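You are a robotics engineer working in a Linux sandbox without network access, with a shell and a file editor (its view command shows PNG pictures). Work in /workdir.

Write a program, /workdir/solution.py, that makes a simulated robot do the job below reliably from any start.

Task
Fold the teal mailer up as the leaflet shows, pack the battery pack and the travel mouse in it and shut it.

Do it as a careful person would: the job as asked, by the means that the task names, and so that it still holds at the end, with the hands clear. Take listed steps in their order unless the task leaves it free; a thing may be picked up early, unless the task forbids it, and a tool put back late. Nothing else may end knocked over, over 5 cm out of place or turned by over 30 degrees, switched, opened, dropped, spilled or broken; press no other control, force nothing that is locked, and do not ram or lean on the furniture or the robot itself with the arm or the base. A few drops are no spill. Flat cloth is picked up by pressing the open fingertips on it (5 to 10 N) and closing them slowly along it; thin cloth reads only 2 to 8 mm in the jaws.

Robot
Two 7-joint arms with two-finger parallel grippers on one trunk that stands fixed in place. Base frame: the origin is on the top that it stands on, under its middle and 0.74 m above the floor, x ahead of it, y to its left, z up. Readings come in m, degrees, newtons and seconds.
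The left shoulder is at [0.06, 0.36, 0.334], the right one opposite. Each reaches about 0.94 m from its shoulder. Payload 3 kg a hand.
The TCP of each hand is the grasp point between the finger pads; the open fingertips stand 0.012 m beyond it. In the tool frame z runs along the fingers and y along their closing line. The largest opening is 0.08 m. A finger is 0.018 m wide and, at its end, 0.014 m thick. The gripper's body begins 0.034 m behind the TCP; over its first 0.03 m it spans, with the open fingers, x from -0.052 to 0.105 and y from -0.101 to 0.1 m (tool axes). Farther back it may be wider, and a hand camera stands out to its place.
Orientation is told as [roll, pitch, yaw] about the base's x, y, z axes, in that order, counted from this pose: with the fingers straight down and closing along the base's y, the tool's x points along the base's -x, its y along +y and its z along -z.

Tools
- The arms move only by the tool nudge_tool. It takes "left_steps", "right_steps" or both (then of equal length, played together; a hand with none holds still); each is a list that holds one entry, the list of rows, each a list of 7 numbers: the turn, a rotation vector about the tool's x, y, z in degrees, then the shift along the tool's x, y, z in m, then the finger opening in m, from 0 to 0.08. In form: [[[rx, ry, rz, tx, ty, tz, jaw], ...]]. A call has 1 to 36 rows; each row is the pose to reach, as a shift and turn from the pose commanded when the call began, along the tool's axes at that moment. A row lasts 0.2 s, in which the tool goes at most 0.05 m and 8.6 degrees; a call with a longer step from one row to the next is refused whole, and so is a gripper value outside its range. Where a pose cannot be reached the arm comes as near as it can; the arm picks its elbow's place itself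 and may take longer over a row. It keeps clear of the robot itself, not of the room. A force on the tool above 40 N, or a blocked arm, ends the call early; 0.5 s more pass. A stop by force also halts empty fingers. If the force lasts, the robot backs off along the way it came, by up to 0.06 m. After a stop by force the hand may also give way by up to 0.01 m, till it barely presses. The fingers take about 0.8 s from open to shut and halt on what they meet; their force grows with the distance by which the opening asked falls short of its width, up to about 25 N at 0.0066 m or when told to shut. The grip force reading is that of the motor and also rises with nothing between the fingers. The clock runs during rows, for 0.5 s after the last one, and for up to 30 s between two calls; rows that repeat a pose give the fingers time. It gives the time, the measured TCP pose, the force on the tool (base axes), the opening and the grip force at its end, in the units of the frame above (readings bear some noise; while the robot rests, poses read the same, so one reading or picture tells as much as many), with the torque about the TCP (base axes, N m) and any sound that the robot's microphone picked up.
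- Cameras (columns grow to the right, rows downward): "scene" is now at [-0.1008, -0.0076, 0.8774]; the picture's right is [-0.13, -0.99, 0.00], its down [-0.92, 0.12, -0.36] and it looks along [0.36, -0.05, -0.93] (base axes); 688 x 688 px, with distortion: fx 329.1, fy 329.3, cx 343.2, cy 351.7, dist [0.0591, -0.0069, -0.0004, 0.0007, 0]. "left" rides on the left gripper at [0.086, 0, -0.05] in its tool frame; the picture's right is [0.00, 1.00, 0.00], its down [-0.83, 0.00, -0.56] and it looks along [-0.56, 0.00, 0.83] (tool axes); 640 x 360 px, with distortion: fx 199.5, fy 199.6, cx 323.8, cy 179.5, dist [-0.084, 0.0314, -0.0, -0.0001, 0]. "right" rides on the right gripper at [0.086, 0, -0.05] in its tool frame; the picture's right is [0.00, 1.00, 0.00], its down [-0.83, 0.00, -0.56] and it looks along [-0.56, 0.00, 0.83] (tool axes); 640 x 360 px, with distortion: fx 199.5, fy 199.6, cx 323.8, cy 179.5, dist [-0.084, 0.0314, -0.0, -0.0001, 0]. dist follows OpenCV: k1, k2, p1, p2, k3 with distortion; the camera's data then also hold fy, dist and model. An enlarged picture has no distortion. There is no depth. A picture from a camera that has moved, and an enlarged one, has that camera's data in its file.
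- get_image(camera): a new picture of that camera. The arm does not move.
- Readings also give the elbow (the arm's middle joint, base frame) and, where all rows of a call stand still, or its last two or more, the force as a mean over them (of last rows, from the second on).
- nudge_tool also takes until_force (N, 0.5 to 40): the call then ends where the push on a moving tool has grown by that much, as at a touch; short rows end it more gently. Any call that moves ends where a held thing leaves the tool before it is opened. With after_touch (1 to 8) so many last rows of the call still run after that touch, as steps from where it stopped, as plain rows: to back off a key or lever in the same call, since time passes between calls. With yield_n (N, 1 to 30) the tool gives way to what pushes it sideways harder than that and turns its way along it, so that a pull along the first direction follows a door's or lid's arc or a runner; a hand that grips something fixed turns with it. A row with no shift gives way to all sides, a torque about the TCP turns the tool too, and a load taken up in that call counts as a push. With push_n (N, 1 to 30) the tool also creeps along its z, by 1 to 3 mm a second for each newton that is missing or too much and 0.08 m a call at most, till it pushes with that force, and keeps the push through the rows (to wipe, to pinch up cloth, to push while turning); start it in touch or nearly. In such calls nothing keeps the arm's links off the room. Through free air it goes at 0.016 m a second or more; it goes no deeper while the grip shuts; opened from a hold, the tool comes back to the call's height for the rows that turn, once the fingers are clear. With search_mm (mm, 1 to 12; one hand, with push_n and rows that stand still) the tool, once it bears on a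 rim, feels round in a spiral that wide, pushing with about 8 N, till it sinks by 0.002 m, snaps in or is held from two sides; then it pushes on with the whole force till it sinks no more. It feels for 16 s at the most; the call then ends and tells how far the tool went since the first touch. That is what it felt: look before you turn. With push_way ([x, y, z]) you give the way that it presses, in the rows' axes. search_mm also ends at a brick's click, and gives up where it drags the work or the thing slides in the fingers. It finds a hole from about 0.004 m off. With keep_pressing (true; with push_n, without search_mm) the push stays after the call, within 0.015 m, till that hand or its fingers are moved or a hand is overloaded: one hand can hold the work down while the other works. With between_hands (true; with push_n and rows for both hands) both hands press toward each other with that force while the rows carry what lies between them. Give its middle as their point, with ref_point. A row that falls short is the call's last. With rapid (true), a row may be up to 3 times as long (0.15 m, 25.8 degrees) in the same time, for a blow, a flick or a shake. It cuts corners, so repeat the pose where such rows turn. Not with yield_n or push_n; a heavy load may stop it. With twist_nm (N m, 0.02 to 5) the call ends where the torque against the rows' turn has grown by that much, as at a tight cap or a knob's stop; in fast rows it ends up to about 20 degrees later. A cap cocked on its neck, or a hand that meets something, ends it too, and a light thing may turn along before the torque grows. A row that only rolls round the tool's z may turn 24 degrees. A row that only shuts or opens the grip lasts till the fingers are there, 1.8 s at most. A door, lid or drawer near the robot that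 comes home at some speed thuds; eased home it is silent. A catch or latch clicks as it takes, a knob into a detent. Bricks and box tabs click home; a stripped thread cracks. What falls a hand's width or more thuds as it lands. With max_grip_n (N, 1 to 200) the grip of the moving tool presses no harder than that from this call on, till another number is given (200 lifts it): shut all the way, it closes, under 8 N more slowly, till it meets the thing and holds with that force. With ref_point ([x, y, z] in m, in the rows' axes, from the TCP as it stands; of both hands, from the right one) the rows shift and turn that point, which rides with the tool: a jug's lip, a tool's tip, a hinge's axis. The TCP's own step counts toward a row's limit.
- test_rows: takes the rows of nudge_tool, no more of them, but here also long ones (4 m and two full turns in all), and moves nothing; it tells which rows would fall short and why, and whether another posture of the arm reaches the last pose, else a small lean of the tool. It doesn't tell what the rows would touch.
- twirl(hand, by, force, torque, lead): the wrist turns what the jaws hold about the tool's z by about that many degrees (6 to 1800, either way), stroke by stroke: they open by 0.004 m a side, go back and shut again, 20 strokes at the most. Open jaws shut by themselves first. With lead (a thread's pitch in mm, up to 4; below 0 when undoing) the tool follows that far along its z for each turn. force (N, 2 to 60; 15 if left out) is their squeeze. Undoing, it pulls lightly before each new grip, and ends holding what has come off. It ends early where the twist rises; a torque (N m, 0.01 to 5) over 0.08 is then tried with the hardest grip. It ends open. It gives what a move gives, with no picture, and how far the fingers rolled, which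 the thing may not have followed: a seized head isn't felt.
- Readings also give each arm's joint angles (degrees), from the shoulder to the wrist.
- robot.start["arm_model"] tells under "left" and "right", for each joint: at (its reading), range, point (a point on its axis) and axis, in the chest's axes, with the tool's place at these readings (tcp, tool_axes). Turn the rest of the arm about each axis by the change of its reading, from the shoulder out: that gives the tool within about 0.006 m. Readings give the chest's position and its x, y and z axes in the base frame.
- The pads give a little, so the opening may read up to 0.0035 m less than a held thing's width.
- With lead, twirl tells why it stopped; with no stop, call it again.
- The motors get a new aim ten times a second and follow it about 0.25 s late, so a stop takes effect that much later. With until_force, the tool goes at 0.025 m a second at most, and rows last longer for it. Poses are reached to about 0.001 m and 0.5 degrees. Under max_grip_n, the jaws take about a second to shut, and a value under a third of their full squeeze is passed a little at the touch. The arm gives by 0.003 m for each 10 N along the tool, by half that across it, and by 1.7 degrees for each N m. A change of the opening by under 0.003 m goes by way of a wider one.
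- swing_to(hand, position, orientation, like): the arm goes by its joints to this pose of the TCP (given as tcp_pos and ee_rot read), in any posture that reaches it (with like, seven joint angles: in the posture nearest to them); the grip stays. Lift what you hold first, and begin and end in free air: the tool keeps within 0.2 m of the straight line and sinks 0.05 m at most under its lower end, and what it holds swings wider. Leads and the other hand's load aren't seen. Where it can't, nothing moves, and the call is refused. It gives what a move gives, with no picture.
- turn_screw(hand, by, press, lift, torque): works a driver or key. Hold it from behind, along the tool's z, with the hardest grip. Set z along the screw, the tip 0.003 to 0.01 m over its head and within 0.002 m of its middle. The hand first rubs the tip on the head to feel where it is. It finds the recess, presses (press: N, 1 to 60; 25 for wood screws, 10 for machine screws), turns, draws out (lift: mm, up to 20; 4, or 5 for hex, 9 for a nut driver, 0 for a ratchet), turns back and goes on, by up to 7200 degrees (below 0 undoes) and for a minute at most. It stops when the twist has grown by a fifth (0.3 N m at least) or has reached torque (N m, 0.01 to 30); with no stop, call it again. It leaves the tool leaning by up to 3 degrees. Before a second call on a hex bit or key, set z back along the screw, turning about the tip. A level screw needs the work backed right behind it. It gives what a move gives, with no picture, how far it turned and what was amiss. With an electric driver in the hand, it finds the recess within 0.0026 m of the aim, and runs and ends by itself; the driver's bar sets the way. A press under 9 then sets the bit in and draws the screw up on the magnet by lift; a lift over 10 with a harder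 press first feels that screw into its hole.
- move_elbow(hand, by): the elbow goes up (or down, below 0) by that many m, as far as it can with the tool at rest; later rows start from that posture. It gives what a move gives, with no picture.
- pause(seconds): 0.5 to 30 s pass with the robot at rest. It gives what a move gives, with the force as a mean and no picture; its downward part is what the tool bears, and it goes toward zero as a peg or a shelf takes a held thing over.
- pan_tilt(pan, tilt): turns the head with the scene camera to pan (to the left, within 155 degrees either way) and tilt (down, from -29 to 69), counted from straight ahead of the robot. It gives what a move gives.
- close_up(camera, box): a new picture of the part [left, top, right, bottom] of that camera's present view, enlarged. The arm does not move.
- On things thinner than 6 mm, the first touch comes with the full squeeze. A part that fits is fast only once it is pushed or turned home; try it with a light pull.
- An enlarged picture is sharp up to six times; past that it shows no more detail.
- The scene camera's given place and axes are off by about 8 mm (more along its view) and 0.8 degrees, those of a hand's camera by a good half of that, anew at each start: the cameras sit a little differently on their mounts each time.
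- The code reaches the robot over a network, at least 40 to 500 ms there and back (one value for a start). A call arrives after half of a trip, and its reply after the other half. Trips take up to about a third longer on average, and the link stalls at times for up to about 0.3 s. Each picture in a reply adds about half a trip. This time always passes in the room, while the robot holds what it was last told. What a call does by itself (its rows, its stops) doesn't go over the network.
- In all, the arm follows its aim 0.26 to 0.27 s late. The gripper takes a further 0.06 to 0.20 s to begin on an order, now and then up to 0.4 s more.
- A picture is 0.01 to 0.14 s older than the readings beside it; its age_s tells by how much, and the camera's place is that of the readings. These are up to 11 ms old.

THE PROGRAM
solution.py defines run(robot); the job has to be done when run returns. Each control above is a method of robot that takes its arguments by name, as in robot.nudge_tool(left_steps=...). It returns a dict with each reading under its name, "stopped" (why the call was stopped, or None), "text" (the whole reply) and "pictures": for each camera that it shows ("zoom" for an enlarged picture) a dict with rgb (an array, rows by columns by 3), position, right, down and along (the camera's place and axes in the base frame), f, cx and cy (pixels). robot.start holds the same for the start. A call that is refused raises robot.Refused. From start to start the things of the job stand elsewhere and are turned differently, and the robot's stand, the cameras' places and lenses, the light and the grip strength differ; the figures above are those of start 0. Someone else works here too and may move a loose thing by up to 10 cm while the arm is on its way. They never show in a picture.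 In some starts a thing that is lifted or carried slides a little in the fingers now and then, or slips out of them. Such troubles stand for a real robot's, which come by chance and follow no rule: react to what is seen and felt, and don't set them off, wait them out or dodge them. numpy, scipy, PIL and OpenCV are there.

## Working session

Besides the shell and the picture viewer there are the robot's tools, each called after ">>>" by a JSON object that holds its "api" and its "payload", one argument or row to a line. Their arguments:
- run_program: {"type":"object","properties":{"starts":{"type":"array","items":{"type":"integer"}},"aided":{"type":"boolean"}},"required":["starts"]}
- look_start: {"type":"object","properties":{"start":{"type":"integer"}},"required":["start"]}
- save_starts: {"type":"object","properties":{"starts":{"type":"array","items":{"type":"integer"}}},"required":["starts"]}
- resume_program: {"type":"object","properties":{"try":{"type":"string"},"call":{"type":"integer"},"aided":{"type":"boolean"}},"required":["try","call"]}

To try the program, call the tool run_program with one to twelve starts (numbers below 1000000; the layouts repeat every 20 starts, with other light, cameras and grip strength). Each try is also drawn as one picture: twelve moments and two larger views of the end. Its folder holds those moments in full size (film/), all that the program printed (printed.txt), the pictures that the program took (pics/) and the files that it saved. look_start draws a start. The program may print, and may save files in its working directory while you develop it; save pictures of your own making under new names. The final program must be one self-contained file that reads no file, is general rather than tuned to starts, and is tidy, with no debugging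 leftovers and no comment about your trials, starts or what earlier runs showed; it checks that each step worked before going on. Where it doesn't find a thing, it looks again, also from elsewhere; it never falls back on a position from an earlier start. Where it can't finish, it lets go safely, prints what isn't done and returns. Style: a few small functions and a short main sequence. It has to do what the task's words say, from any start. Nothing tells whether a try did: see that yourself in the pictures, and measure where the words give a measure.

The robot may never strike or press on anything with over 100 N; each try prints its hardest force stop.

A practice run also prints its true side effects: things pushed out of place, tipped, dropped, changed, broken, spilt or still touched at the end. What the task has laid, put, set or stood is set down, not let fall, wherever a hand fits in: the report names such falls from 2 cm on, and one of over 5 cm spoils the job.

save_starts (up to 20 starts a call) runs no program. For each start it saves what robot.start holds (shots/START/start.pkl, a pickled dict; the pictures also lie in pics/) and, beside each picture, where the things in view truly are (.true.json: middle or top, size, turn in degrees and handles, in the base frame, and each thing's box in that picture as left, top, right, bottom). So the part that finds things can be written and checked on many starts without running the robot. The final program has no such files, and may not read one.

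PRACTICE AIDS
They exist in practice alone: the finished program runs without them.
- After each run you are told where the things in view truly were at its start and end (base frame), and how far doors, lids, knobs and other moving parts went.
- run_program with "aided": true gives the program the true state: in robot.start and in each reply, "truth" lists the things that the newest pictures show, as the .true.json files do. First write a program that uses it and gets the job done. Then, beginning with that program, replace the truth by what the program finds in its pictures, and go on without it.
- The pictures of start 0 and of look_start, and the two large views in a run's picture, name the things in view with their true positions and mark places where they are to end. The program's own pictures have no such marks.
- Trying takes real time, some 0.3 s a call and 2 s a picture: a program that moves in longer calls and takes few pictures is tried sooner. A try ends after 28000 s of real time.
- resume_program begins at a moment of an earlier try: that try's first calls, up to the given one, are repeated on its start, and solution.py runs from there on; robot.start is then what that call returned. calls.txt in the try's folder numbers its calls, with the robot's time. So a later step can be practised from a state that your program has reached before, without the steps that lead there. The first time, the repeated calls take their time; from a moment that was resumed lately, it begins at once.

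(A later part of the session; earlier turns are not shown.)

```bash
cd /workdir; cat dev/job.py
```

```text
def pick(rig, eyes, kind, choose):
    """Take an item, looking at it again from close by; gives its place and the grasp."""
    item, missed = eyes.find(kind), 0
    for _ in tries(f"the {kind.name} could not be taken", 7):
        grasps = choose(item)
        if not grasps:
            raise Trouble(f"the {kind.name} lies out of reach")
        grasp = grasps[missed // 2 % len(grasps)]
        hand, back = grasp.hand, -grasp.pose[1][:, 2]
        rig.swing(hand, shifted(grasp.pose, back * HOVER))
        rig.go(hand, (*shifted(grasp.pose, back * 0.06), WIDE_OPEN), *[shifted(grasp.pose, back * 0.036)] * 3)
        match, close = spot_item(eyes.view(hand), kind, eyes.table)
        twist = wrap(2 * (close.yaw - item.yaw)) / 2
        note('close', kind, match, close)
        below = match > 0.5 and distance(close.origin, item.origin) < 0.018 and abs(twist) < 15
        if below:
            pose = close.origin + turn(Z, twist) @ (grasp.pose[0] - item.origin), turn(Z, twist) @ grasp.pose[1]
            if rig.go(hand, *[shifted(pose, back * height * MM) for height in (34, 22, 13, 6, 0)]):
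                rig.grip(hand, 0.0)
                trace('item', rig, hand)
                if rig.holds(hand, grasp.width):
                    return close, grasp._replace(pose=pose)
            missed += 1
        leave_item(rig, hand)
        item = close if match > 0.7 and not below else eyes.find(kind)


def clear_work_area(rig, eyes):
    """Move aside each item that the blank would sweep as it is turned."""
    box, middles = eyes.mailer.frame(), [PIVOT] if eyes.table.free_edge else [PIVOT, X * (eyes.table.edge - 0.26)]
    for kind, second in ((BATTERY, MOUSE), (MOUSE, BATTERY)):
        reach = SWEEP + kind.length * MM / 2
        keep_off = [*((middle, reach) for middle in middles), (box.at(-180, 0), 0.1), (box.at(180, 0), 0.1)]
        for attempt in tries(f"the {kind.name} could not be moved aside", 4):
            place = eyes.find(kind).origin
            if min(distance(place, middle) for middle in middles) > reach - 0.02 * (attempt > 0):
                break
            neighbours = [eyes.find(second).origin]
            item, grasp = pick(rig, eyes, kind, lambda item: item_grasps(item, kind))
            radii = NEAREST + 0.008, np.clip(distance(item.origin, SHOULDER[grasp.hand]), 0.28, 0.315)
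            goal = free_spot(grasp.hand, kind, eyes.table, item.origin, item.origin, keep_off, neighbours, radii)
            shift_item(rig, item, grasp, goal)


def slide_blank(rig, eyes):
    """Slide the blank till its front wall sticks out beyond the table or, without such an edge, is clear of the robot."""
    for _ in tries("the blank could not be slid into place", 8):
        box = eyes.look("front wall")
        x, y, _ = box.at(0, -HALF_DEEP)
        if eyes.table.free_edge:
            by, slack, gain = np.array([eyes.table.edge + 0.011 - x, np.clip(y, -0.07, 0.07) - y, 0]), 0.06, 1.3
        else:
            by, slack, gain = np.array([eyes.table.edge - 0.345 - x, -0.02 - y, 0]), 0.028, 1.15
        if -0.03 < by[0] < 0.012 and abs(by[1]) < slack:
            return box
        drag(rig, box, by * min(gain, 0.14 / np.linalg.norm(by)))


def bend_over_edge(rig, eyes):
    """Bend the front wall up at the table's edge; gives the hand that then holds it."""
    for _ in tries("the front wall could not be gripped"):
        box = slide_blank(rig, eyes)
        hand = nearer_hand(box.at(0, -350))
        if raise_front_wall(rig, box, hand):
            eyes.mailer["front wall"] = 60
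            return hand
        let_go(rig, hand)
        rig.stand_by(hand)


def bend_on_table(rig, eyes):
    """Bend the front wall up on the table; gives the hand that is to take it."""
    for _ in tries("the front wall could not be lifted", 5):
        lift_front_wall(rig, slide_blank(rig, eyes), "right")
        eyes.mailer["front wall"] = 60
        eyes.look("front wall")
        if eyes.mailer["front wall"] > 47:
            return "right"


def move_mailer(rig, eyes, hand, camera, goal):
    """Carry the mailer by its front wall, which that hand may be holding already, till it is seen at a goal."""
    grasp = by_front_wall(camera)
    for _ in tries("the mailer could not be carried to its place", 4):
        box = eyes.mailer.frame()
        if rig.holds(hand, CARD) or take(rig, hand, grasp(box), -box.y * 0.028 * cos(eyes.mailer["front wall"])):
            carry(rig, hand, grasp, box, goal)
            eyes.mailer.put(goal)
        let_go(rig, hand)
        rig.stand_by(hand)
        box = eyes.look("front wall")
        if distance(box.origin, goal.origin) < 0.014 and abs(wrap(box.yaw - goal.yaw)) < 6:
            return


def hold_blank(rig, eyes, hand):
    """Hold the blank down by a side flap or, where that lies too near the arm's base, by the lid."""
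    press_floor(rig, eyes.mailer.frame(), hand, *((146, 34) if eyes.table.free_edge else (70, 172)), WIDE_OPEN)


def fold_front_wall(rig, eyes):
    """Bend the front wall up, bring the blank to the work place by it, and crease it to stand upright."""
    hand = bend_over_edge(rig, eyes) if eyes.table.free_edge else bend_on_table(rig, eyes)
    move_mailer(rig, eyes, hand, eyes.mailer.frame().side(hand), work_place(eyes.table, "right"))
    hold_blank(rig, eyes, "left")
    for _ in tries("the front wall did not stay up"):
        crease_front_wall(rig, eyes.mailer.frame(), "right")
        eyes.look("front wall")
        if eyes.mailer["front wall"] > 80:
            return
        hold_down(rig, "left")


def fold_ears(rig, eyes, hand):
    """Fold in the two ears at that hand's end, while the other hand holds the blank down."""
    mailer, front, back = eyes.mailer, f"{hand} front ear", f"{hand} back ear"
    for _ in tries(f"the {hand} ears did not stay folded", 5):
        if mailer[front] < 76:
            fold_front_ear(rig, mailer.frame(), hand)
            mailer[front] = 86
        if mailer[back] < 76:
            fold_back_ear(rig, mailer.frame(), hand, eyes.table.free_edge)
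            mailer[back] = 86
        withdraw(rig, hand)
        rig.stand_by(hand)
        eyes.look(front, back)
        if min(mailer[front], mailer[back]) >= 76:
            return withdraw(rig, other(hand))
        hold_down(rig, other(hand))


def fold_all_ears(rig, eyes):
    fold_ears(rig, eyes, "right")
    rig.stand_by("left")
    eyes.look()
    move_mailer(rig, eyes, "right", 1, work_place(eyes.table, "left"))
    hold_blank(rig, eyes, "right")
    fold_ears(rig, eyes, "left")


def bend_side_flap(rig, eyes, hand):
    """Bend a side flap up far enough to get a finger under it, while the other hand holds the mailer by a wall."""
    name = f"{hand} outer wall"
    for _ in tries(f"the {hand} side flap did not stay raised"):
        crease_side_flap(rig, eyes.mailer.frame(), hand)
        eyes.mailer[name] = 41
        eyes.look(name)
        if eyes.mailer[name] > 27:
            return


def raise_back_wall(rig, eyes):
    """Raise the back wall with the left hand; the right one ends up keeping it there."""
    for _ in tries("the back wall could not be raised", 4):
        box = eyes.mailer.frame()
        press_floor(rig, box, "right", 187, -8, 0.036)
        if not eyes.table.free_edge and eyes.mailer["back wall"] < 12:
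            crease_back_wall(rig, box, "left")
            eyes.mailer["back wall"] = 20
            box = eyes.look("back wall")
        clear = eyes.table.free_edge or eyes.mailer["back wall"] >= 12
        if clear and raise_lid(rig, box, "left", eyes.mailer["back wall"]):
            rig.push("left", -Z, 7, keep_pressing=True)
            rig.go("right", *[shifted(rig.pose("right"), Z * height) for height in (0.01, 0.07)], step=0.016)
            eyes.mailer.expect({"back wall": 92, "lid": 7, "tuck": -8})
            pin_back_wall(rig, eyes.look(), "left")
            eyes.mailer.expect({"back wall": 84, "lid": -5, "tuck": 0, "right back ear": 100})
            eyes.look("back wall")
            if 76 < eyes.mailer["back wall"] < 96:
                return
        let_go(rig, "left")
        rise(rig, "right", box.side("right") * box.x * 0.025 - box.y * 0.02)
        rig.stand_by(*HANDS)
        eyes.look("back wall", "lid")


def close_side(rig, eyes, hand, holder=None):
    """Raise a side's outer wall, roll its inner wall over the ears and press the tabs home."""
    roll_side_wall(rig, eyes.mailer.frame(), hand)
    eyes.mailer.expect({f"{hand} outer wall": 90, f"{hand} wall top": 87, f"{hand} inner wall": 58})
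    pinch_side_wall(rig, eyes.look(), hand)
    eyes.mailer.expect({f"{hand} wall top": 71, f"{hand} inner wall": 109})
    seat_tabs(rig, eyes.look(), hand, holder)
    eyes.mailer.lock({f"{hand} {panel}": 90 for panel in ("front ear", "back ear", "outer wall", "wall top", "inner wall")})


def build_left_side(rig, eyes):
    for _ in tries("the front wall could not be gripped"):
        if take(rig, "right", by_front_wall(1)(eyes.look())):
            break
        let_go(rig, "right")
    eyes.mailer["front wall"] = 88
    bend_side_flap(rig, eyes, "left")
    if eyes.table.free_edge:
        let_go(rig, "right")
        eyes.look()
    else:
        place = work_place(eyes.table, "left")
        move_mailer(rig, eyes, "right", 1, Frame(place.origin + Y * 0.11, place.yaw))
    raise_back_wall(rig, eyes)
    close_side(rig, eyes, "left", "right")
    box = eyes.mailer.frame()
    rise(rig, "right", box.side("right") * box.x * 0.025 - box.y * 0.02)
    rig.stand_by("right")


def build_right_side(rig, eyes):
    """The left hand, still at its finished wall, turns the mailer by it and then holds it down."""
    grasp, goal = by_side_wall("left"), work_place(eyes.table)
    eyes.mailer["right back ear"] = 86
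    for _ in tries("the mailer could not be carried to its place", 4):
        rig.go("left", (*shifted(rig.pose("left"), Z * 0.008), 0.04))
        box = eyes.look()
        rig.go("left", grasp(box), step=0.012)
        rig.grip("left", 0.0)
        carry(rig, "left", grasp, box, goal)
        eyes.mailer.put(goal)
        box = eyes.look()
        if rig.holds("left", 9.3) and distance(box.origin, goal.origin) < 0.014 and abs(wrap(box.yaw - goal.yaw)) < 6:
            break
    bend_side_flap(rig, eyes, "right")
    hold_wall_top(rig, eyes.mailer.frame(), "left")
    box = eyes.look()
    close_side(rig, eyes, "right")
    eyes.mailer.lock({"front wall": 88, "back wall": 87})
    rise(rig, "left", Y * 0.025)
    rig.stand_by("left")
    rig.go("right", (*shifted(rig.pose("right"), Z * 0.008), 0.03), step=0.012)
    rise(rig, "right", -box.y * 0.005)
    rig.stand_by("right")


def pack(rig, eyes, kind, *waiting):
    """Put an item in; one that can't be taken upright by its long sides is first shifted beside the mailer."""
    def choose(item):
        fit = [g for g in item_grasps(item, kind, True) if not g.lean and g.hand == nearer_hand(item.origin)]
        return fit or item_grasps(item, kind)

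    for _ in tries(f"the {kind.name} could not be packed", 7):
        box = eyes.look()
        if eyes.is_packed(kind):
            return
        neighbours = [eyes.find(second).origin for second in waiting]
        item, grasp = pick(rig, eyes, kind, choose)
        if grasp.lean or grasp.width != kind.width:
            goal = free_spot(grasp.hand, kind, eyes.table, item.origin, box.origin, [(box.origin, 0.21)], neighbours)
            shift_item(rig, item, grasp, goal)
        else:
            lay_in(rig, eyes.look(), grasp, kind)


def fold_lid_flaps(rig, eyes, hand, with_tuck):
    """Fold the wing at that hand's end, after the tuck if asked, while the other hand holds the front wall."""
    holder, wing, mailer = other(hand), f"{hand} wing", eyes.mailer
    for _ in tries(f"the lid's {hand} flaps did not stay folded", 4):
        box = eyes.look("lid", wing, "tuck")
        tuck_due, wing_due = with_tuck and mailer["tuck"] < 30, mailer[wing] < 87
        if not tuck_due and not wing_due:
            return
        way = out_from_under_lid(box, holder)
        rig.swing(holder, way[-1])
        rig.go(holder, *way[::-1], step=0.012)
        rig.grip(holder, 0.0)
        trace('grip', rig, holder)
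        if rig.holds(holder, CARD):
            rig.push(holder, -Z, 12, keep_pressing=True)
            if tuck_due:
                crease_tuck(rig, box, hand, mailer["lid"], mailer["tuck"])
                mailer["tuck"] = 45
            if wing_due:
                fold_wing(rig, box, hand)
                mailer[wing] = 94
            rig.stand_by(hand)
        rig.grip(holder, WIDE_OPEN)
        rig.go(holder, *way, step=0.012)
        rig.stand_by(holder)


def shut(rig, eyes):
    for _ in tries("the lid did not stay shut"):
        shut_lid(rig, eyes.mailer.frame(), "right")
        rig.stand_by(*HANDS)
        eyes.mailer.expect({"lid": 90, "tuck": 88})
        eyes.look("lid")
        if 84 < eyes.mailer["lid"] < 106:
            return


def give_up(rig):
    """Set down what is held, open both hands and take them away."""
    for hand in HANDS:
        if rig.jaw[hand] == 0 and rig.gap(hand) > 0.02:
            p, R = rig.pose(hand)
            rig.go(hand, (np.r_[p[:2], 0.018], R), step=0.005, until_force=5)
        rig.grip(hand, 0.07)
        rise(rig, hand, np.zeros(3))


STAGES = (("finding the mailer", lambda rig, eyes: eyes.survey()),
          ("clearing the work area", clear_work_area),
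          ("the front wall", fold_front_wall),
          ("the ears", fold_all_ears),
          ("the back wall and the left side", build_left_side),
          ("the right side", build_right_side),
          ("packing the battery pack", lambda rig, eyes: pack(rig, eyes, BATTERY, MOUSE)),
          ("packing the travel mouse", lambda rig, eyes: pack(rig, eyes, MOUSE)),
          ("the left wing", lambda rig, eyes: fold_lid_flaps(rig, eyes, "left", False)),
          ("the tuck and the right wing", lambda rig, eyes: fold_lid_flaps(rig, eyes, "right", True)),
          ("shutting the lid", shut))


def run(robot):
    rig = Rig(robot)
    eyes = Eyes(rig)
    for index, (_, stage) in enumerate(STAGES):
        try:
            stage(rig, eyes)
        except (Trouble, robot.Refused) as trouble:
            give_up(rig)
            print(f"Stopped: {trouble}. Not done: {', '.join(name for name, _ in STAGES[index:])}.")
            return
    print("The mailer is folded, packed and shut.")
```

```bash
cd /workdir; cat dev/base.py; cat dev/items.py
```

```text
class Trouble(Exception):
    """A step did not work out."""


def tries(failure, count=3):
    """Counts the tries of a step; the loop is left on success, and running out of them is a Trouble."""
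    yield from range(count)
    raise Trouble(failure)


def sin(deg):
    return np.sin(np.radians(deg))


def cos(deg):
    return np.cos(np.radians(deg))


def unit(v):
    return np.asarray(v, float) / np.linalg.norm(v)


def unit_rows(a):
    return a / np.maximum(np.linalg.norm(a, axis=1, keepdims=True), 1e-9)


def distance(a, b):
    return np.linalg.norm((a - b)[:2])


def turn(axis, deg):
    return Rotation.from_rotvec(unit(axis) * np.radians(deg)).as_matrix()


def heading(v):
    return np.degrees(np.arctan2(v[1], v[0]))


def wrap(deg, middle=0.0):
    return (deg - middle + 180) % 360 - 180 + middle


def other(hand):
    return "left" if hand == "right" else "right"


def side_of(hand):
    return 1 if hand == "left" else -1


def nearer_hand(point):
    return "left" if point[1] > 0 else "right"


def axes(wrist, camera):
    """Tool axes with the wrist that way from the fingers and the camera on that side."""
    z = -unit(wrist)
    x = unit(camera - z * (z @ camera))
    return np.column_stack([x, np.cross(z, x), z])


def leaning(R, *leans):
    """Tool axes R tipped, in turn, towards each level direction by its angle."""
    for way, deg in leans:
        R = turn(np.cross(Z, way), deg) @ R
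    return R


def placed(point, R, spot=(0, 0, TIP)):
    """The tool pose that puts a spot of the hand (tool axes) at a point."""
    return point - R @ np.asarray(spot, float), R


def standing(point, R, jaw=0.0):
    """The tool pose with the fingertips over a point and their lowest corner at its height."""
    rise = abs(R[2, 0]) * HALF_WIDE + abs(R[2, 1]) * (jaw / 2 + FINGER)
    return placed(point + Z * rise, R)


def shifted(pose, by):
    return (pose[0] + by, *pose[1:])


def wrist_roll(hand, point, camera):
    """The last joint's angle for an upright hand at a point with its camera on that side."""
    return wrap(side_of(hand) * (heading(-camera) - heading(point - SHOULDER[hand])), -45)


def past_mast(start, end):
    """How near a straight line comes to the robot's mast."""
    return np.linalg.norm(np.linspace(start, end, 25)[:, :2], axis=1).min()


class Frame:
    """A place on the table with a heading; points in it are given in mm."""

    def __init__(self, origin, yaw):
        self.origin = np.array([origin[0], origin[1], 0.0])
        self.yaw = yaw
        self.R = turn(Z, yaw)
        self.x, self.y = self.R[:, 0], self.R[:, 1]

    def at(self, x, y, z=0.0):
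        return self.origin + self.R @ np.array([x, y, z]) * MM

    def local(self, point):
        return (point - self.origin) @ self.R / MM

    def side(self, hand):
        """Which way along x that hand's arm lies."""
        return np.sign(self.x[1]) * side_of(hand)


class Rig:
    """The robot, moved by poses in the base frame: (position, axes) or (position, axes, jaw)."""

    def __init__(self, robot):
        self.robot = robot
        self.now = robot.start
        self.told = {}
        self.jaw = {h: float(np.clip(self.gap(h), 0, WIDE_OPEN)) for h in HANDS}
        self.settle(*HANDS)

    def pose(self, hand):
        R = Rotation.from_euler("xyz", self.now[hand + "_ee_rot"], degrees=True).as_matrix()
        return np.array(self.now[hand + "_tcp_pos"]), R @ FINGERS_DOWN

    def force(self, hand):
        return np.array(self.now[hand + "_contact_force"])

    def gap(self, hand):
        return self.now[hand + "_finger_gap"]

    def holds(self, hand, thickness):
        """Whether the jaws have shut on something about that many mm thick."""
        return self.jaw[hand] == 0 and abs(self.gap(hand) / MM - thickness) < min(6.0, 0.6 * thickness)

    def settle(self, *hands):
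        for hand in hands:
            self.told[hand] = self.pose(hand)

    def aim(self, hand):
        """The commanded pose; after a push it is worked out from how far the arm has given."""
        p, R = self.pose(hand)
        return self.told.get(hand) or (p - R @ (GIVE * (R.T @ self.force(hand))), R)

    def rows(self, hand, way, step, spin):
        (p, R), jaw, rows = self.aim(hand), self.jaw[hand], []
        for pose in way:
            q, Q = pose[:2]
            jaw = pose[2] if len(pose) > 2 else jaw
            twist = Rotation.from_matrix(R.T @ Q).as_rotvec()
            need = max(np.linalg.norm(q - p) / step, np.degrees(np.linalg.norm(twist)) / spin)
            count = max(1, int(np.ceil(need - 1e-6)))
            for part in np.arange(1, count + 1) / count:
                rows.append((p + (q - p) * part, R @ Rotation.from_rotvec(twist * part).as_matrix(), jaw))
            p, R = q, Q
        return rows

    def move(self, ways, step=0.03, spin=8.0, push_way=None, carrying=False, **options):
        """Lead each hand through its poses; tells whether they got through without a stop."""
        paths = {hand: self.rows(hand, way, step, spin) for hand, way in ways.items()}
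        length, first, load = max(map(len, paths.values())), 0, sum(map(self.gap, ways))
        while first < length:
            call, ends = dict(options), {}
            for hand, path in paths.items():
                p, R = self.aim(hand)
                part = [path[min(i, len(path) - 1)] for i in range(first, min(first + 36, length))]
                call[hand + "_steps"] = [[[*Rotation.from_matrix(R.T @ Q).as_rotvec(degrees=True).tolist(),
                                           *(R.T @ (q - p)).tolist(), float(jaw)] for q, Q, jaw in part]]
                ends[hand] = part[-1]
                if push_way is not None:
                    call["push_way"] = (R.T @ push_way).tolist()
            self.now = self.robot.nudge_tool(**call)
            for hand, (q, Q, self.jaw[hand]) in ends.items():
                if "push_n" in options:
                    self.told.pop(hand, None)
                elif hand in self.told:
                    self.told[hand] = q, Q
                elif np.linalg.norm(self.force(hand)) < 2.5:
                    self.settle(hand)
            first += 36
            if self.now["stopped"] or "out of reach" in self.now["text"]:
                self.settle(*self.told)
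                # What only slides in the jaws is reported as lost too; then the move goes on.
                slid = re.search(r"row (\d+).*left the tool", self.now["stopped"] or "")
                if not slid or carrying and sum(map(self.gap, ways)) < 0.6 * load:
                    return False
                first += max(1, int(slid[1]) - 2) - 36
        return True

    def go(self, hand, *way, **options):
        return self.move({hand: way}, **options)

    def grip(self, hand, jaw, **options):
        return self.go(hand, (*self.aim(hand), jaw), **options)

    def push(self, hand, way, newtons, seconds=1.4, **options):
        return self.go(hand, *[self.aim(hand)] * round(seconds / 0.2), push_way=way, push_n=newtons, **options)

    def wait(self, seconds):
        self.now = self.robot.pause(seconds=seconds)

    def posture(self, hand, p, R):
        """Joint angles for a pose with the elbow as nearly straight up as the joints' ranges allow."""
        arm = self.robot.start["arm_model"][hand]
        chest, (low, high) = np.array(self.robot.start["chest position"]), np.array(arm["range"]).T
        low[2], high[2] = -72, 69
        bearing = heading(p - SHOULDER[hand]) * side_of(hand)
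        wish, weight = np.array([-bearing, 20, 0, 150, 0, 20, 0]), np.array([3, 1, 3, 0, 1, 1, 0]) / 100

        def miss(q):
            tcp, tool = np.array(arm["tcp"]), np.array(arm["tool_axes"]).T
            turns = Rotation.from_rotvec(np.array(arm["axis"]) * (q - arm["at"])[:, None], degrees=True).as_matrix()
            for point, T in zip(arm["point"][::-1], turns[::-1]):
                tcp, tool = point + T @ (tcp - point), T @ tool
            return np.r_[(chest + tcp - p) * 200, (tool - R).ravel() * 40, (q - wish) * weight]

        guesses = [wish + [0, 0, 0, 0, wrist, 0, wrap(wrist_roll(hand, p, R[:, 0]) - wrist, -45)] for wrist in (0, 80, -80)]
        fits = [least_squares(miss, np.clip(q, low + 9, high - 9), bounds=(low + 8, high - 5), max_nfev=50) for q in guesses]
        return min(fits, key=lambda fit: fit.cost).x

    def swing(self, hand, pose):
        """Take a hand through free air; if the direct way is refused, by way of its stand-by place."""
        try:
            self.swing_straight(hand, pose)
        except self.robot.Refused:
            self.stand_by(hand)
            self.swing_straight(hand, pose)

    def swing_straight(self, hand, pose):
        p, R = pose[:2]
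        rpy, like = Rotation.from_matrix(R @ FINGERS_DOWN).as_euler("xyz", degrees=True), self.posture(hand, p, R)
        for _ in range(2):
            self.now = self.robot.swing_to(hand=hand, position=p.tolist(), orientation=rpy.tolist(), like=like.tolist())
            self.settle(hand)
            if self.now["stopped"]:
                self.settle(*self.told)
            elif np.abs(self.now[hand + "_joint angles"] - like).max() < 45:
                return
        if self.now["stopped"]:
            raise Trouble(f"the {hand} arm met something on its way")

    def stand_by(self, *hands):
        """Put hands out of the way, their cameras on the table."""
        for hand in hands:
            pose = np.array([0.42, 0.34 * side_of(hand), 0.24]), axes(Z, turn(Z, 45 * side_of(hand)) @ X)
            if np.linalg.norm(self.pose(hand)[0] - pose[0]) > 0.005:
                self.swing_straight(hand, pose)


def colours(view):
    """Where a picture shows wood, neither wood nor card, the battery pack's colour, and the mouse's."""
    red, green, blue = np.moveaxis(view.rgb + 8, 2, 0)
    shades = np.dstack([np.log(green / red), np.log(blue / red), (green - blue) / np.maximum(red - blue, 8)])
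    bench = view.sample(shades, view.project(TABLE_GRID[BENCH])).reshape(-1, 3)
    warm = np.vstack([bench[bench[:, 1] < -0.2], (-0.25, -0.55, 0.56)])
    wood = np.median(warm[warm[:, 1] < np.percentile(warm[:, 1], 10) + 0.2], 0)
    greener, bluer, yellower = np.moveaxis(shades - wood, 2, 0)
    redder, card = -yellower * (red - blue > 12), view.teal > TEAL      # a hue, which glare leaves as it is
    unlike = np.clip(np.maximum(np.hypot(greener, bluer) * 5 - 0.7, redder * 10 - 0.9), 0, 1)
    orange, pale = (redder > 0.1) & (redder < 0.35), (bluer > 0.25) & ~card & (green > 53)
    return Colours(*np.float32([unlike < 0.2, unlike * ~card, orange, pale]))


class Table:
    """The table top, taken as the convex outline of the wood in the pictures."""

    def __init__(self, views):
        wood = np.any([view.sample(colours(view).wood, view.project(TABLE_GRID)) > 0.5 for view in views], 0)
        wood = cv2.morphologyEx(wood.astype(np.uint8), cv2.MORPH_OPEN, np.ones((7, 7)), borderValue=0)
        patches = cv2.connectedComponents(wood)[1]
        wood &= np.isin(patches, patches[BENCH])
        self.top = cv2.fillConvexPoly(np.zeros(wood.shape, np.float32), cv2.convexHull(cv2.findNonZero(wood)), 1)
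        self.outline = cv2.convexHull(TABLE_GRID[wood > 0][:, :2].astype(np.float32))
        self.edge = np.percentile((TABLE_GRID[..., 0] * wood).max(0)[BENCH[1]], 70)
        self.free_edge = self.edge < 0.51      # whether the blank can be worked on while it hangs over the far edge

    def margin(self, point):
        return cv2.pointPolygonTest(self.outline, (float(point[0]), float(point[1])), True)


def body(kind):
    """Points whose hull is an item, in mm: a block for the battery pack, a dome for the mouse."""
    if kind is BATTERY:
        return np.array([(x, y, z) for x in (-0.5, 0.5) for y in (-0.5, 0.5) for z in (0, 1)]) * kind[1:4]
    ring = np.array([(cos(a), sin(a)) for a in range(0, 360, 15)])
    ring = np.sign(ring) * np.abs(ring) ** 0.75 / 2
    layers = ((0.95, 0), (1.02, 0.5), (0.86, 0.82), (0.5, 1))
    return np.vstack([np.c_[ring * scale, np.full(len(ring), z)] for scale, z in layers]) * kind[1:4]


def outline_match(view, foreign, own, points):
    """How well the hull of some points matches a patch of an item's own colour, up to 1."""
    hull = cv2.convexHull(view.project(points).astype(np.float32))[:, 0]
    hull = np.vstack([hull, hull[:1]])
    run = np.r_[0, np.cumsum(np.linalg.norm(np.diff(hull, axis=0), axis=1))]
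    rim = np.column_stack([np.interp(np.arange(80) * run[-1] / 80, run, part) for part in hull.T])
    sizes = np.array([0.2, 0.45, 0.7, 0.88, 0.97, 1.03, 1.12, 1.3])
    rings = rim.mean(0) + (rim - rim.mean(0)) * sizes[:, None, None]
    cover = view.sample(foreign, rings).mean(1)
    return (cover[2:5].mean() - cover[5:].mean()) * min(1.0, 1.8 * view.sample(own, rings[:3]).mean())


def likely_spots(view, kind, foreign, own, table):
    """The few places on the table, in mm, where an item's colour stands alone."""
    above = view.project(TABLE_GRID + Z * kind.height * MM / 2)

    def mean(image, size):
        cells = (round(size * MM / CELL) // 2 * 2 + 1,) * 2
        return cv2.blur(view.sample(image, above) * table.top, cells)

    likely = mean(own, kind.width * 0.8) * np.sqrt(np.abs(mean(1 - foreign, kind.length * 1.6)))
    for _ in range(3):
        spot = TABLE_GRID.reshape(-1, 3)[likely.argmax()]
        likely[np.linalg.norm(TABLE_GRID - spot, axis=2) < 0.05] = -1
        yield spot / MM


def spot_item(view, kind, table):
    """How well the best patch of a picture matches an item, and its place."""
    seen, shape = colours(view), body(kind)
    own = seen.pale if kind is MOUSE else seen.orange

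    def mismatch(place):
        return -outline_match(view, seen.foreign, own, (shape @ turn(Z, place[2]).T + (*place[:2], 0)) * MM)

    guesses = [spot + Z * yaw for spot in likely_spots(view, kind, seen.foreign, own, table) for yaw in (0, 60, 120)]
    fits = [minimize(mismatch, guess, method="Nelder-Mead", tol=0.3,
                     options={"initial_simplex": guess + np.diag([8, 8, 25, 0])[:, :3]}) for guess in guesses]
    best = min(fits, key=lambda fit: fit.fun)
    return -best.fun, Frame(best.x[:2] * MM, best.x[2])


class Eyes:
    """The cameras, and what they have shown of the table and the mailer."""

    def __init__(self, rig):
        self.rig, self.mailer = rig, Mailer()
        self.mounts = {camera: np.zeros(6) for camera in ("scene", *HANDS)}
        self.scene = self.table = None

    def view(self, camera):
        return View(self.rig.robot.get_image(camera=camera)["pictures"][camera], self.mounts[camera])

    def zoom(self):
        """The scene camera's picture of the mailer, enlarged."""
        middle, half = self.scene.project(self.mailer.frame().at(0, 35, 30)), 0.34 * self.scene.lens[0, 0]
        box = np.clip(np.r_[middle - half, middle + half], 0, len(self.scene.teal)).astype(int).tolist()
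        return View(self.rig.robot.close_up(camera="scene", box=box)["pictures"]["zoom"], self.mounts["scene"])

    def hover(self, hand, point, yaw):
        """A picture from a hand held over a point."""
        self.rig.swing(hand, (point, axes(Z, turn(Z, yaw * side_of(hand)) @ X)))
        return self.view(hand)

    def survey(self):
        """Find the flat blank and the table; pictures of the blank from several sides set the cameras right."""
        self.rig.stand_by(*HANDS)
        for attempt in tries("the flat mailer was not found"):
            if attempt:
                self.rig.robot.pan_tilt(pan=(0, 15, -15)[attempt], tilt=65)
            self.scene, *aside = map(self.view, self.mounts)
            if self.mailer.search(self.scene) < 0.5:
                continue
            middle, views = self.mailer.frame().at(0, 50), [self.zoom(), *aside]
            over = np.array([np.clip(middle[0] + 0.06, 0.36, 0.44), np.clip(middle[1], -0.1, 0.1), 0.18])
            for hand in HANDS:
                views += [self.hover(hand, over, yaw) for yaw in (-30, 90)]
                self.rig.stand_by(hand)
            self.mailer.fit(views, np.r_[10, 10, 3, np.zeros(16)], list(self.mounts.values()))
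            if min(self.mailer.support(views[0]), self.mailer.support(self.zoom())) > 0.3:
                break
        self.table = Table([self.scene, *aside])

    def look(self, *changed):
        """Where the mailer is now; the angles of the panels named are measured afresh."""
        mailer, views = self.mailer, [self.zoom(), *map(self.view, HANDS)]
        expected = mailer.state.copy()
        support, nearby = mailer.follow(views, changed), mailer.state.copy()
        if support < 0.5:
            mailer.state = expected
            mailer.search(views[0])
            if mailer.follow(views, changed) < max(0.4, support + 0.03):
                mailer.state = nearby
        return mailer.frame()

    def find(self, kind):
        """An item's place on the table; if it isn't seen from where the hands stand by, they look around."""
        def views():
            yield map(self.view, self.mounts)
            for x, y, yaw in ((0.40, 0.10, 0), (0.36, 0.14, 90), (0.42, 0.34, -20)):
                for hand in HANDS:
                    view = self.hover(hand, np.array([x, y * side_of(hand), 0.27]), yaw)
                    self.rig.stand_by(hand)
                    yield [view]

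        for batch in views():
            match, item = max((spot_item(view, kind, self.table) for view in batch), key=lambda found: found[0])
            if match > 0.55:
                return item
        raise Trouble(f"the {kind.name} was not found")

    def is_packed(self, kind):
        """Whether enough of an item's colour shows inside the mailer."""
        view, box = self.zoom(), self.mailer.frame()
        inside = box.origin + np.moveaxis(np.mgrid[-78:79:2, -50:51:2, 20:21][..., 0], 0, 2) @ box.R.T * MM
        own = colours(view).pale if kind is MOUSE else colours(view).orange
        return view.sample(own, view.project(inside)).sum() * 4 > 0.45 * kind.length * kind.width
```

```bash
cd /workdir; sed -n 1,330p dev/steps.py
```

```text
def work_place(table, hand=None):
    """Where the mailer is worked on: the end for that hand turned forward, the flat lid over the edge or short of it."""
    side = side_of(hand) if hand else 0
    if hand and not table.free_edge:
        return Frame((table.edge - 0.28, -0.02 * side), -90 - 35 * side)
    return Frame((min(table.edge - 0.072, 0.38 if hand else 0.40), 0.065 * side), -90 - 35 * side)


def landing(pose):
    """The way straight down to just above a pose, slowing as it gets near."""
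    return [shifted(pose, Z * height * MM) for height in (70, 48, 33, 23, 16, 11, 7, 4)]


def raised(hand, pose, by):
    """A pose higher up, moved away from the arm's base as far as the elbow needs it."""
    away = (pose[0] - pose[1][:, 2] * 0.21 - SHOULDER[hand]) * (1, 1, 0)
    return shifted(pose, Z * by + unit(away) * max(0.0, NEAREST + 0.015 - np.linalg.norm(away)))


def bring(rig, hand, pose, start=np.zeros(3)):
    """Take a hand from wherever it is to just above a pose, coming in from the side if asked."""
    rig.swing(hand, raised(hand, shifted(pose, start), HOVER))
    rig.go(hand, *landing(pose))


def withdraw(rig, *hands, height=0.16):
    rig.move({h: [shifted(rig.pose(h), Z * 0.02), raised(h, rig.pose(h), max(0.02, height - rig.pose(h)[0][2]))]
              for h in hands})


def hold_down(rig, hand, newtons=25, draw=np.zeros(3)):
    """Bear down on what is just below, draw it aside if asked, and stay pressing."""
    rig.push(hand, -Z, 8, 1.2)
    rig.go(hand, *[shifted(rig.aim(hand), draw * min(1, row / 4)) for row in range(7)],
           push_way=-Z, push_n=newtons, keep_pressing=True)


def on_flap(crease, out, angle, reach):
    """The point of a flap's outer face that far from its crease, with the flap raised by that angle."""
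    along, outward = out * cos(angle) + Z * sin(angle), out * sin(angle) - Z * cos(angle)
    return crease + (Z * CARD / 2 + along * reach + outward * CARD / 2) * MM


class Flap:
    """A short flap that lies flat, and where the shut fingertips go, by its angle, to fold it."""

    def __init__(self, crease, out, length, aside, camera=1, lean=12):
        self.crease, self.out, self.length, self.aside, self.lean = crease, out, length, aside, lean
        self.upright, self.toe = axes(Z, camera * out), (-camera * HALF_WIDE, 0, TIP)

    def at_edge(self, at, gap=0.0):
        R = leaning(self.upright, (self.aside, np.interp(at, [4, 9], [0, 16])), (self.out, np.interp(at, [8, 20], [0, self.lean])))
        return (*placed(on_flap(self.crease, self.out, at, self.length + gap), R, self.toe), 0.0)

    def under(self, at, lowest=4.6, aside=8, lean=None):
        lean = self.lean if lean is None else lean
        R = leaning(self.upright, (self.aside, np.interp(at, [20, 50], [0, aside])), (self.out, lean))
        edge = on_flap(self.crease, self.out, at, self.length)
        overlap = min(np.interp(at, [25, 50], [7, 11]), edge[2] / MM - lowest) * MM
        toe = edge - (Z * cos(lean) + self.out * sin(lean)) * overlap
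        if at >= 90 - lean:
            toe = on_flap(self.crease, self.out, at, self.length - 11)
        return (*placed(toe, R, self.toe), 0.0)


def lever_up(rig, hand, flap, first, last, lowest):
    """Feel for a flap's edge with the side of the fingers, and raise it from one angle to another."""
    start = flap.under(first, lowest, aside=0)
    rig.go(hand, shifted(start, flap.out * 0.008), shifted(start, flap.out * 0.003), step=0.003)
    rig.push(hand, -flap.out, 5, 1.6)
    trace('push', rig, hand)
    slip = rig.aim(hand)[0] - start[0]
    way = [shifted(flap.under(at, lowest, aside=0), slip) for at in range(first + 2, last + 2, 2)]
    rig.go(hand, *way, push_way=-flap.out, push_n=5)
    trace('levered', rig, hand); peek(rig, hand)
    return slip


def lift_overhang(rig, hand, flap):
    """Raise a flap whose edge sticks out beyond the table."""
    rig.go(hand, *landing(shifted(flap.under(0), flap.out * 0.008)))
    lever_up(rig, hand, flap, 0, 20, -7)


def lift_from_table(rig, hand, flap, newtons):
    """Raise a flap's edge by friction till its crease takes a set, then get the fingertips under it."""
    height = 1.6 * MM
    rig.go(hand, *landing(flap.at_edge(0, 12)))
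    rig.go(hand, shifted(flap.at_edge(0, 12), Z * height), shifted(flap.at_edge(0, 8), Z * height), step=0.0015)
    height += 1.1 * MM + TIP - rig.pose(hand)[0][2]
    trace('near', rig, hand)
    rig.go(hand, shifted(flap.at_edge(0, 3), Z * height), step=0.001)
    rig.push(hand, -flap.out, newtons)
    trace('push', rig, hand)
    slip = rig.aim(hand)[0] - flap.at_edge(0)[0]
    angles = (0, 1, 2, 3, *np.arange(4, 9.5, 0.5), 10.5, 12, 14, 16, 18, *range(20, 45, 3))
    rig.go(hand, *[shifted(flap.at_edge(at, -min(at / 15, 0.6)), slip) for at in angles], push_way=-flap.out, push_n=newtons)
    trace('lifted', rig, hand); peek(rig, hand)
    rig.go(hand, shifted(rig.pose(hand), flap.out * 0.022), shifted(flap.under(16), (flap.out + Z) * 0.008), step=0.008)
    flap.crease = flap.crease + flap.out * (lever_up(rig, hand, flap, 16, 32, 4.6) @ flap.out)


def drag(rig, box, by):
    """Slide the flat blank along by pressing trailing fingers on it; it follows most of the way."""
    spot = max((box.at(0, y, CARD) for y in (45, 165)), key=lambda point: min(point[0], 0.16))
    hand = other(nearer_hand(spot))
    bring(rig, hand, (*standing(spot, leaning(axes(Z, -X), (X, 30))), WIDE_OPEN))
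    rig.push(hand, -Z, 6, 1.2)
    rig.go(hand, shifted(rig.aim(hand), by), step=0.003, push_way=-Z, push_n=10)
    trace('dragged', rig, hand)
    withdraw(rig, hand)
    rig.stand_by(hand)


def raise_front_wall(rig, box, hand):
    """Grip the front wall where it sticks out beyond the table and bend it up; tells whether it is held."""
    def grasp(at):
        return by_front_wall(box.side(hand), at)(box)

    below = (*shifted(grasp(37), -Z * 0.021), 0.036)
    rig.swing(hand, shifted(below, Z * HOVER - box.y * 0.02))
    rig.go(hand, shifted(below, Z * 0.04 - box.y * 0.036), shifted(below, -box.y * 0.036), step=0.016)
    rig.go(hand, below, grasp(37), step=0.008)
    rig.grip(hand, 0.0)
    trace('grip', rig, hand); peek(rig, hand)
    if rig.holds(hand, CARD):
        rig.go(hand, *[grasp(at) for at in (*np.linspace(41, 118, 18), *np.linspace(112, 90, 5))])
    trace('upright', rig, hand)
    return rig.holds(hand, CARD)


def lift_front_wall(rig, box, hand):
    """Bend the front wall up on the table, far enough to be gripped, while the other hand holds the floor down."""
    holder, s = other(hand), box.side(hand)
    flap = Flap(box.at(-32 * s, -HALF_DEEP), -box.y, WALL, -s * box.x, camera=-1, lean=3)
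    press_floor(rig, box, holder, 78, 28, WIDE_OPEN, lean=24)
    rig.swing(hand, shifted(flap.at_edge(0, 12), Z * HOVER))
    lift_from_table(rig, hand, flap, 12)
    way = [flap.under(at, aside=0, lean=np.interp(at, [55, 105], [3, 18])) for at in np.linspace(38, 112, 14)]
    rig.go(hand, *way)
    trace('folded', rig, hand); peek(rig, holder)
    rig.go(hand, *way[-3:0:-2])
    withdraw(rig, holder, hand)
    rig.stand_by(holder, hand)


def crease_front_wall(rig, box, hand):
    """Fold the front wall far over and keep it there, so that it springs back to upright."""
    flap = Flap(box.at(32 * box.side(hand), -HALF_DEEP), -box.y, WALL, box.x)
    way = [flap.under(at, aside=0, lean=np.interp(at, [60, 140], [-12, 14])) for at in np.linspace(45, 151, 19)]
    before = shifted(way[0], flap.out * 0.012)
    rig.swing(hand, raised(hand, before, HOVER))
    rig.go(hand, *landing(before)[:4], before, *way)
    trace('folded', rig, hand); peek(rig, hand)
    rig.wait(25)
    rig.go(hand, *way[-3:2:-2], raised(hand, way[4], 0.07))


def take(rig, hand, pose, outside=np.zeros(3)):
    """Grip a wall from above, coming down that far to the side to which it leans; tells whether it is held."""
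    above = shifted(pose, outside)
    rig.swing(hand, raised(hand, above, HOVER))
    if rig.go(hand, (*shifted(above, Z * 0.05), 0.075), above, (*pose, 0.06), step=0.016):
        rig.grip(hand, 0.0)
    trace('grip', rig, hand)
    return rig.holds(hand, CARD)


def carry(rig, hand, grasp, box, goal):
    """Take the mailer, gripped by a wall, to a goal; far round it goes clockwise, clear of the robot's mast."""
    spin = (box.yaw - goal.yaw) % 360
    if 80 < spin < 280:
        stops = [Frame(PIVOT, box.yaw - a) for a in np.linspace(0, spin, 30)]
    else:
        stops = [Frame(box.origin + (goal.origin - box.origin) * part, box.yaw - wrap(spin) * part) for part in (0.25, 0.5, 0.75)]
    rig.go(hand, *[shifted(grasp(place), Z * 0.012) for place in (box, *stops, goal)], step=0.015, carrying=True)
    p, R = rig.aim(hand)
    rig.go(hand, (np.r_[p[:2], grasp(goal)[0][2]], R), step=0.003, until_force=12)
    trace('down', rig, hand)


def by_front_wall(camera, at=90, aside=25, reach=40.5):
    """A grip on the front wall, raised by that angle, with the camera towards that end."""
    def grasp(box):
        along = Z * sin(at) - box.y * cos(at)
        return box.at(aside * camera, -HALF_DEEP - 2 * sin(at), CARD / 2) + along * reach * MM, axes(along, camera * box.x)
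    return grasp


def let_go(rig, hand):
    rig.grip(hand, 0.07)
    withdraw(rig, hand)


def fold_front_ear(rig, box, hand):
    """Sweep the standing ear round with the fingertips low down, so that the wall doesn't tip."""
    s = box.side(hand)

    def toe(at, z=16):
        along, outward = s * box.x * cos(at) + box.y * sin(at), s * box.x * sin(at) - box.y * cos(at)
        R = leaning(axes(Z, outward), (outward, np.interp(at, [20, 100], [-3, 12])))
        point = box.at(s * EAR_CREASE, -HALF_DEEP - 1.5, z + 2) + (along * 34 + outward * CARD / 2) * MM
        return (*placed(point, R, TOE), 0.0)

    before = -box.y * 0.028
    rig.swing(hand, shifted(toe(0, 120), before))
    rig.go(hand, shifted(toe(0, 40), before), step=0.016)
    rig.go(hand, shifted(toe(0), before), *[toe(at) for at in np.linspace(0, 165, 29)], step=0.008)
    trace('peg', rig, hand)
    peek(rig, hand)
    rig.go(hand, *[toe(at) for at in np.linspace(155, 75, 11)], toe(75, 90))


def fold_back_ear(rig, box, hand, overhanging):
    s = box.side(hand)
    flap = Flap(box.at(EAR_CREASE * s, 76), s * box.x, EAR, box.y)
    above = shifted(flap.under(0), flap.out * 0.008 + Z * 0.09)
    if distance(rig.pose(hand)[0], above[0]) > 0.2:
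        rig.swing(hand, above)
    rig.go(hand, above)
    if overhanging:
        lift_overhang(rig, hand, flap)
    else:
        lift_from_table(rig, hand, flap, 8)
    way = [flap.under(at) for at in np.linspace(32, 162, 20)]
    rig.go(hand, *way)
    peek(rig, hand)
    rig.go(hand, *way[-3:6:-2])


def crease_back_wall(rig, box, hand):
    """Turn the back wall up once by its folded ear, so that the lid stays clear of the table."""
    def grasp(at):
        point = box.at(EAR_CREASE * box.side(hand), HALF_DEEP, CARD / 2) + turn(box.x, at) @ (box.y * 40 + Z * 43) * MM
        return point, leaning(axes(Z, -box.y), (box.y, 40 - 0.68 * at))

    if take(rig, hand, grasp(0)):
        rig.go(hand, *[grasp(at) for at in np.linspace(4, 70, 17)])
        trace('back', rig, hand); peek(rig, other(hand))
        rig.go(hand, *[grasp(at) for at in np.linspace(64, 34, 7)])
    let_go(rig, hand)


def scoop_path(box, hand):
    """Where the open hand goes, by the angle of the back wall, with the tuck's edge on its farther pad."""
    s = box.side(hand)
    upright = axes(Z, s * box.x)
    far = np.sign(upright[:, 1] @ box.y)

    def pose(at, jaw=0.07, aside=0.0):
        R = leaning(upright, (s * box.x, aside), (box.y, np.interp(at, [0, 2.1, 7.4, 51.6, 90], [20, 24, 30, 30, 0])))
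        depth = np.interp(at, [7.5, 10, 20, 60, 90], [7, 8, 9, 12, 24])
        point = on_flap(box.at(-15 * s, HALF_DEEP), box.y, at, LID_END) + Z * 1.2 * MM
        return (*placed(point, R, (0, far * jaw / 2, TIP - depth * MM)), jaw)
    return pose


def crease_side_flap(rig, box, hand):
    """While the other hand holds the mailer by a wall, get under the long side flap and bend it up once."""
    holder, s = other(hand), box.side(hand)
    out, length = s * box.x, OUTER + WALL_TOP + INNER

    def toe(at):
        R = leaning(axes(Z, -out), (out, np.interp(at, [50, 95], [45, 35])))
        return (*placed(on_flap(box.at(s * SIDE_CREASE, -6), out, at, length - 12), R, (HALF_WIDE, 0, TIP)), 0.0)

    held, before = rig.aim(holder), shifted(toe(8), out * 0.035)
    rig.swing(hand, shifted(before, Z * HOVER))
    rig.go(hand, *landing(before)[:5], before)
    rig.go(holder, shifted(held, Z * 0.04), step=0.012)
    rig.go(hand, toe(8), step=0.01)
    peek(rig, hand)
    rig.go(holder, shifted(held, Z * 0.004), held, step=0.006)
    rig.push(holder, -Z, 10, keep_pressing=True)
    peek(rig, hand)
    rig.go(hand, *[toe(at) for at in np.linspace(10, 91, 21)])
    trace('up', rig, hand); peek(rig, hand)
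    rig.go(hand, *[toe(at) for at in np.linspace(85, 35, 7)], shifted(toe(35), out * 0.03), shifted(toe(35), out * 0.03 + Z * 0.09))
    peek(rig, hand)


def press_floor(rig, box, hand, x, y, jaw, lean=0):
    """Hold the blank down with open fingers, the hand leaning towards the lid if asked."""
    bring(rig, hand, (*standing(box.at(x * box.side(hand), y, CARD), leaning(axes(Z, box.y), (box.y, lean))), jaw))
    hold_down(rig, hand)


def on_top(box, hand, x, y, z, camera, forward, outward):
    """The pose that stands one finger on an upright edge, the rest of the hand well out of the way."""
    s = box.side(hand)
    R = leaning(axes(Z, camera * box.y), (-box.y, forward), (s * box.x, outward))
    inner = -np.sign(R[:, 1] @ box.x * s)
    return (*placed(box.at(s * x, y, z), R, (-camera * HALF_WIDE, inner * (WIDE_OPEN + FINGER) / 2, TIP)), WIDE_OPEN)


def raise_lid(rig, box, hand, lying):
    """Scoop the lid up by its far edge, from the angle at which it lies, and grip it; tells whether it is held."""
    path, start = scoop_path(box, hand), 0 if lying < 8 else lying - 5
    bring(rig, hand, shifted(path(start), box.y * 0.008))
    rig.go(hand, shifted(path(start), box.y * 0.008), step=0.003)
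    if start == 0:
        rig.push(hand, -box.y, 5, 2.4)
        slip = rig.aim(hand)[0] - path(0)[0]
        rig.go(hand, *[shifted(path(at), slip) for at in np.linspace(0.5, 7.4, 12)], push_way=-box.y, push_n=5)
        trace('lifted', rig, hand)
    rig.go(hand, *[path(at) for at in np.linspace(max(start, 10.4), 95, 28)])
    rig.go(hand, *[path(95, 0.07 - 0.062 * part, 35 * part) for part in np.linspace(0.1, 1, 10)])
    rig.grip(hand, 0.0)
    trace('lid', rig, hand); peek(rig, other(hand))
    return rig.holds(hand, CARD)


def pin_back_wall(rig, box, hand):
    """Hand the raised back wall over to the other hand, which stands on its ear, and bend the lid out of the way."""
    holder = other(hand)
    rest = on_top(box, holder, EAR_CREASE - 2, 33, 58, 1, 15, 12)
    rig.go(holder, shifted(rest, Z * 0.016 - box.y * 0.015), shifted(rest, Z * 0.008), shifted(rest, Z * 0.004), step=0.012)
    hold_down(rig, holder, 14, box.side(hand) * box.x * 0.005)
    rig.grip(hand, 0.07)
    rig.push(holder, -Z, 20, 1.0, keep_pressing=True)
    trace('ear3', rig, holder); peek(rig, holder)
    held = rig.aim(hand)
    rig.go(hand, shifted(held, box.y * 0.035), shifted(held, box.y * 0.11 - Z * 0.012), shifted(held, box.y * 0.05), step=0.012)
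    withdraw(rig, hand, height=0.27)
    ease_back_wall(rig, box, holder, 5)


def roll_side_wall(rig, box, hand):
```

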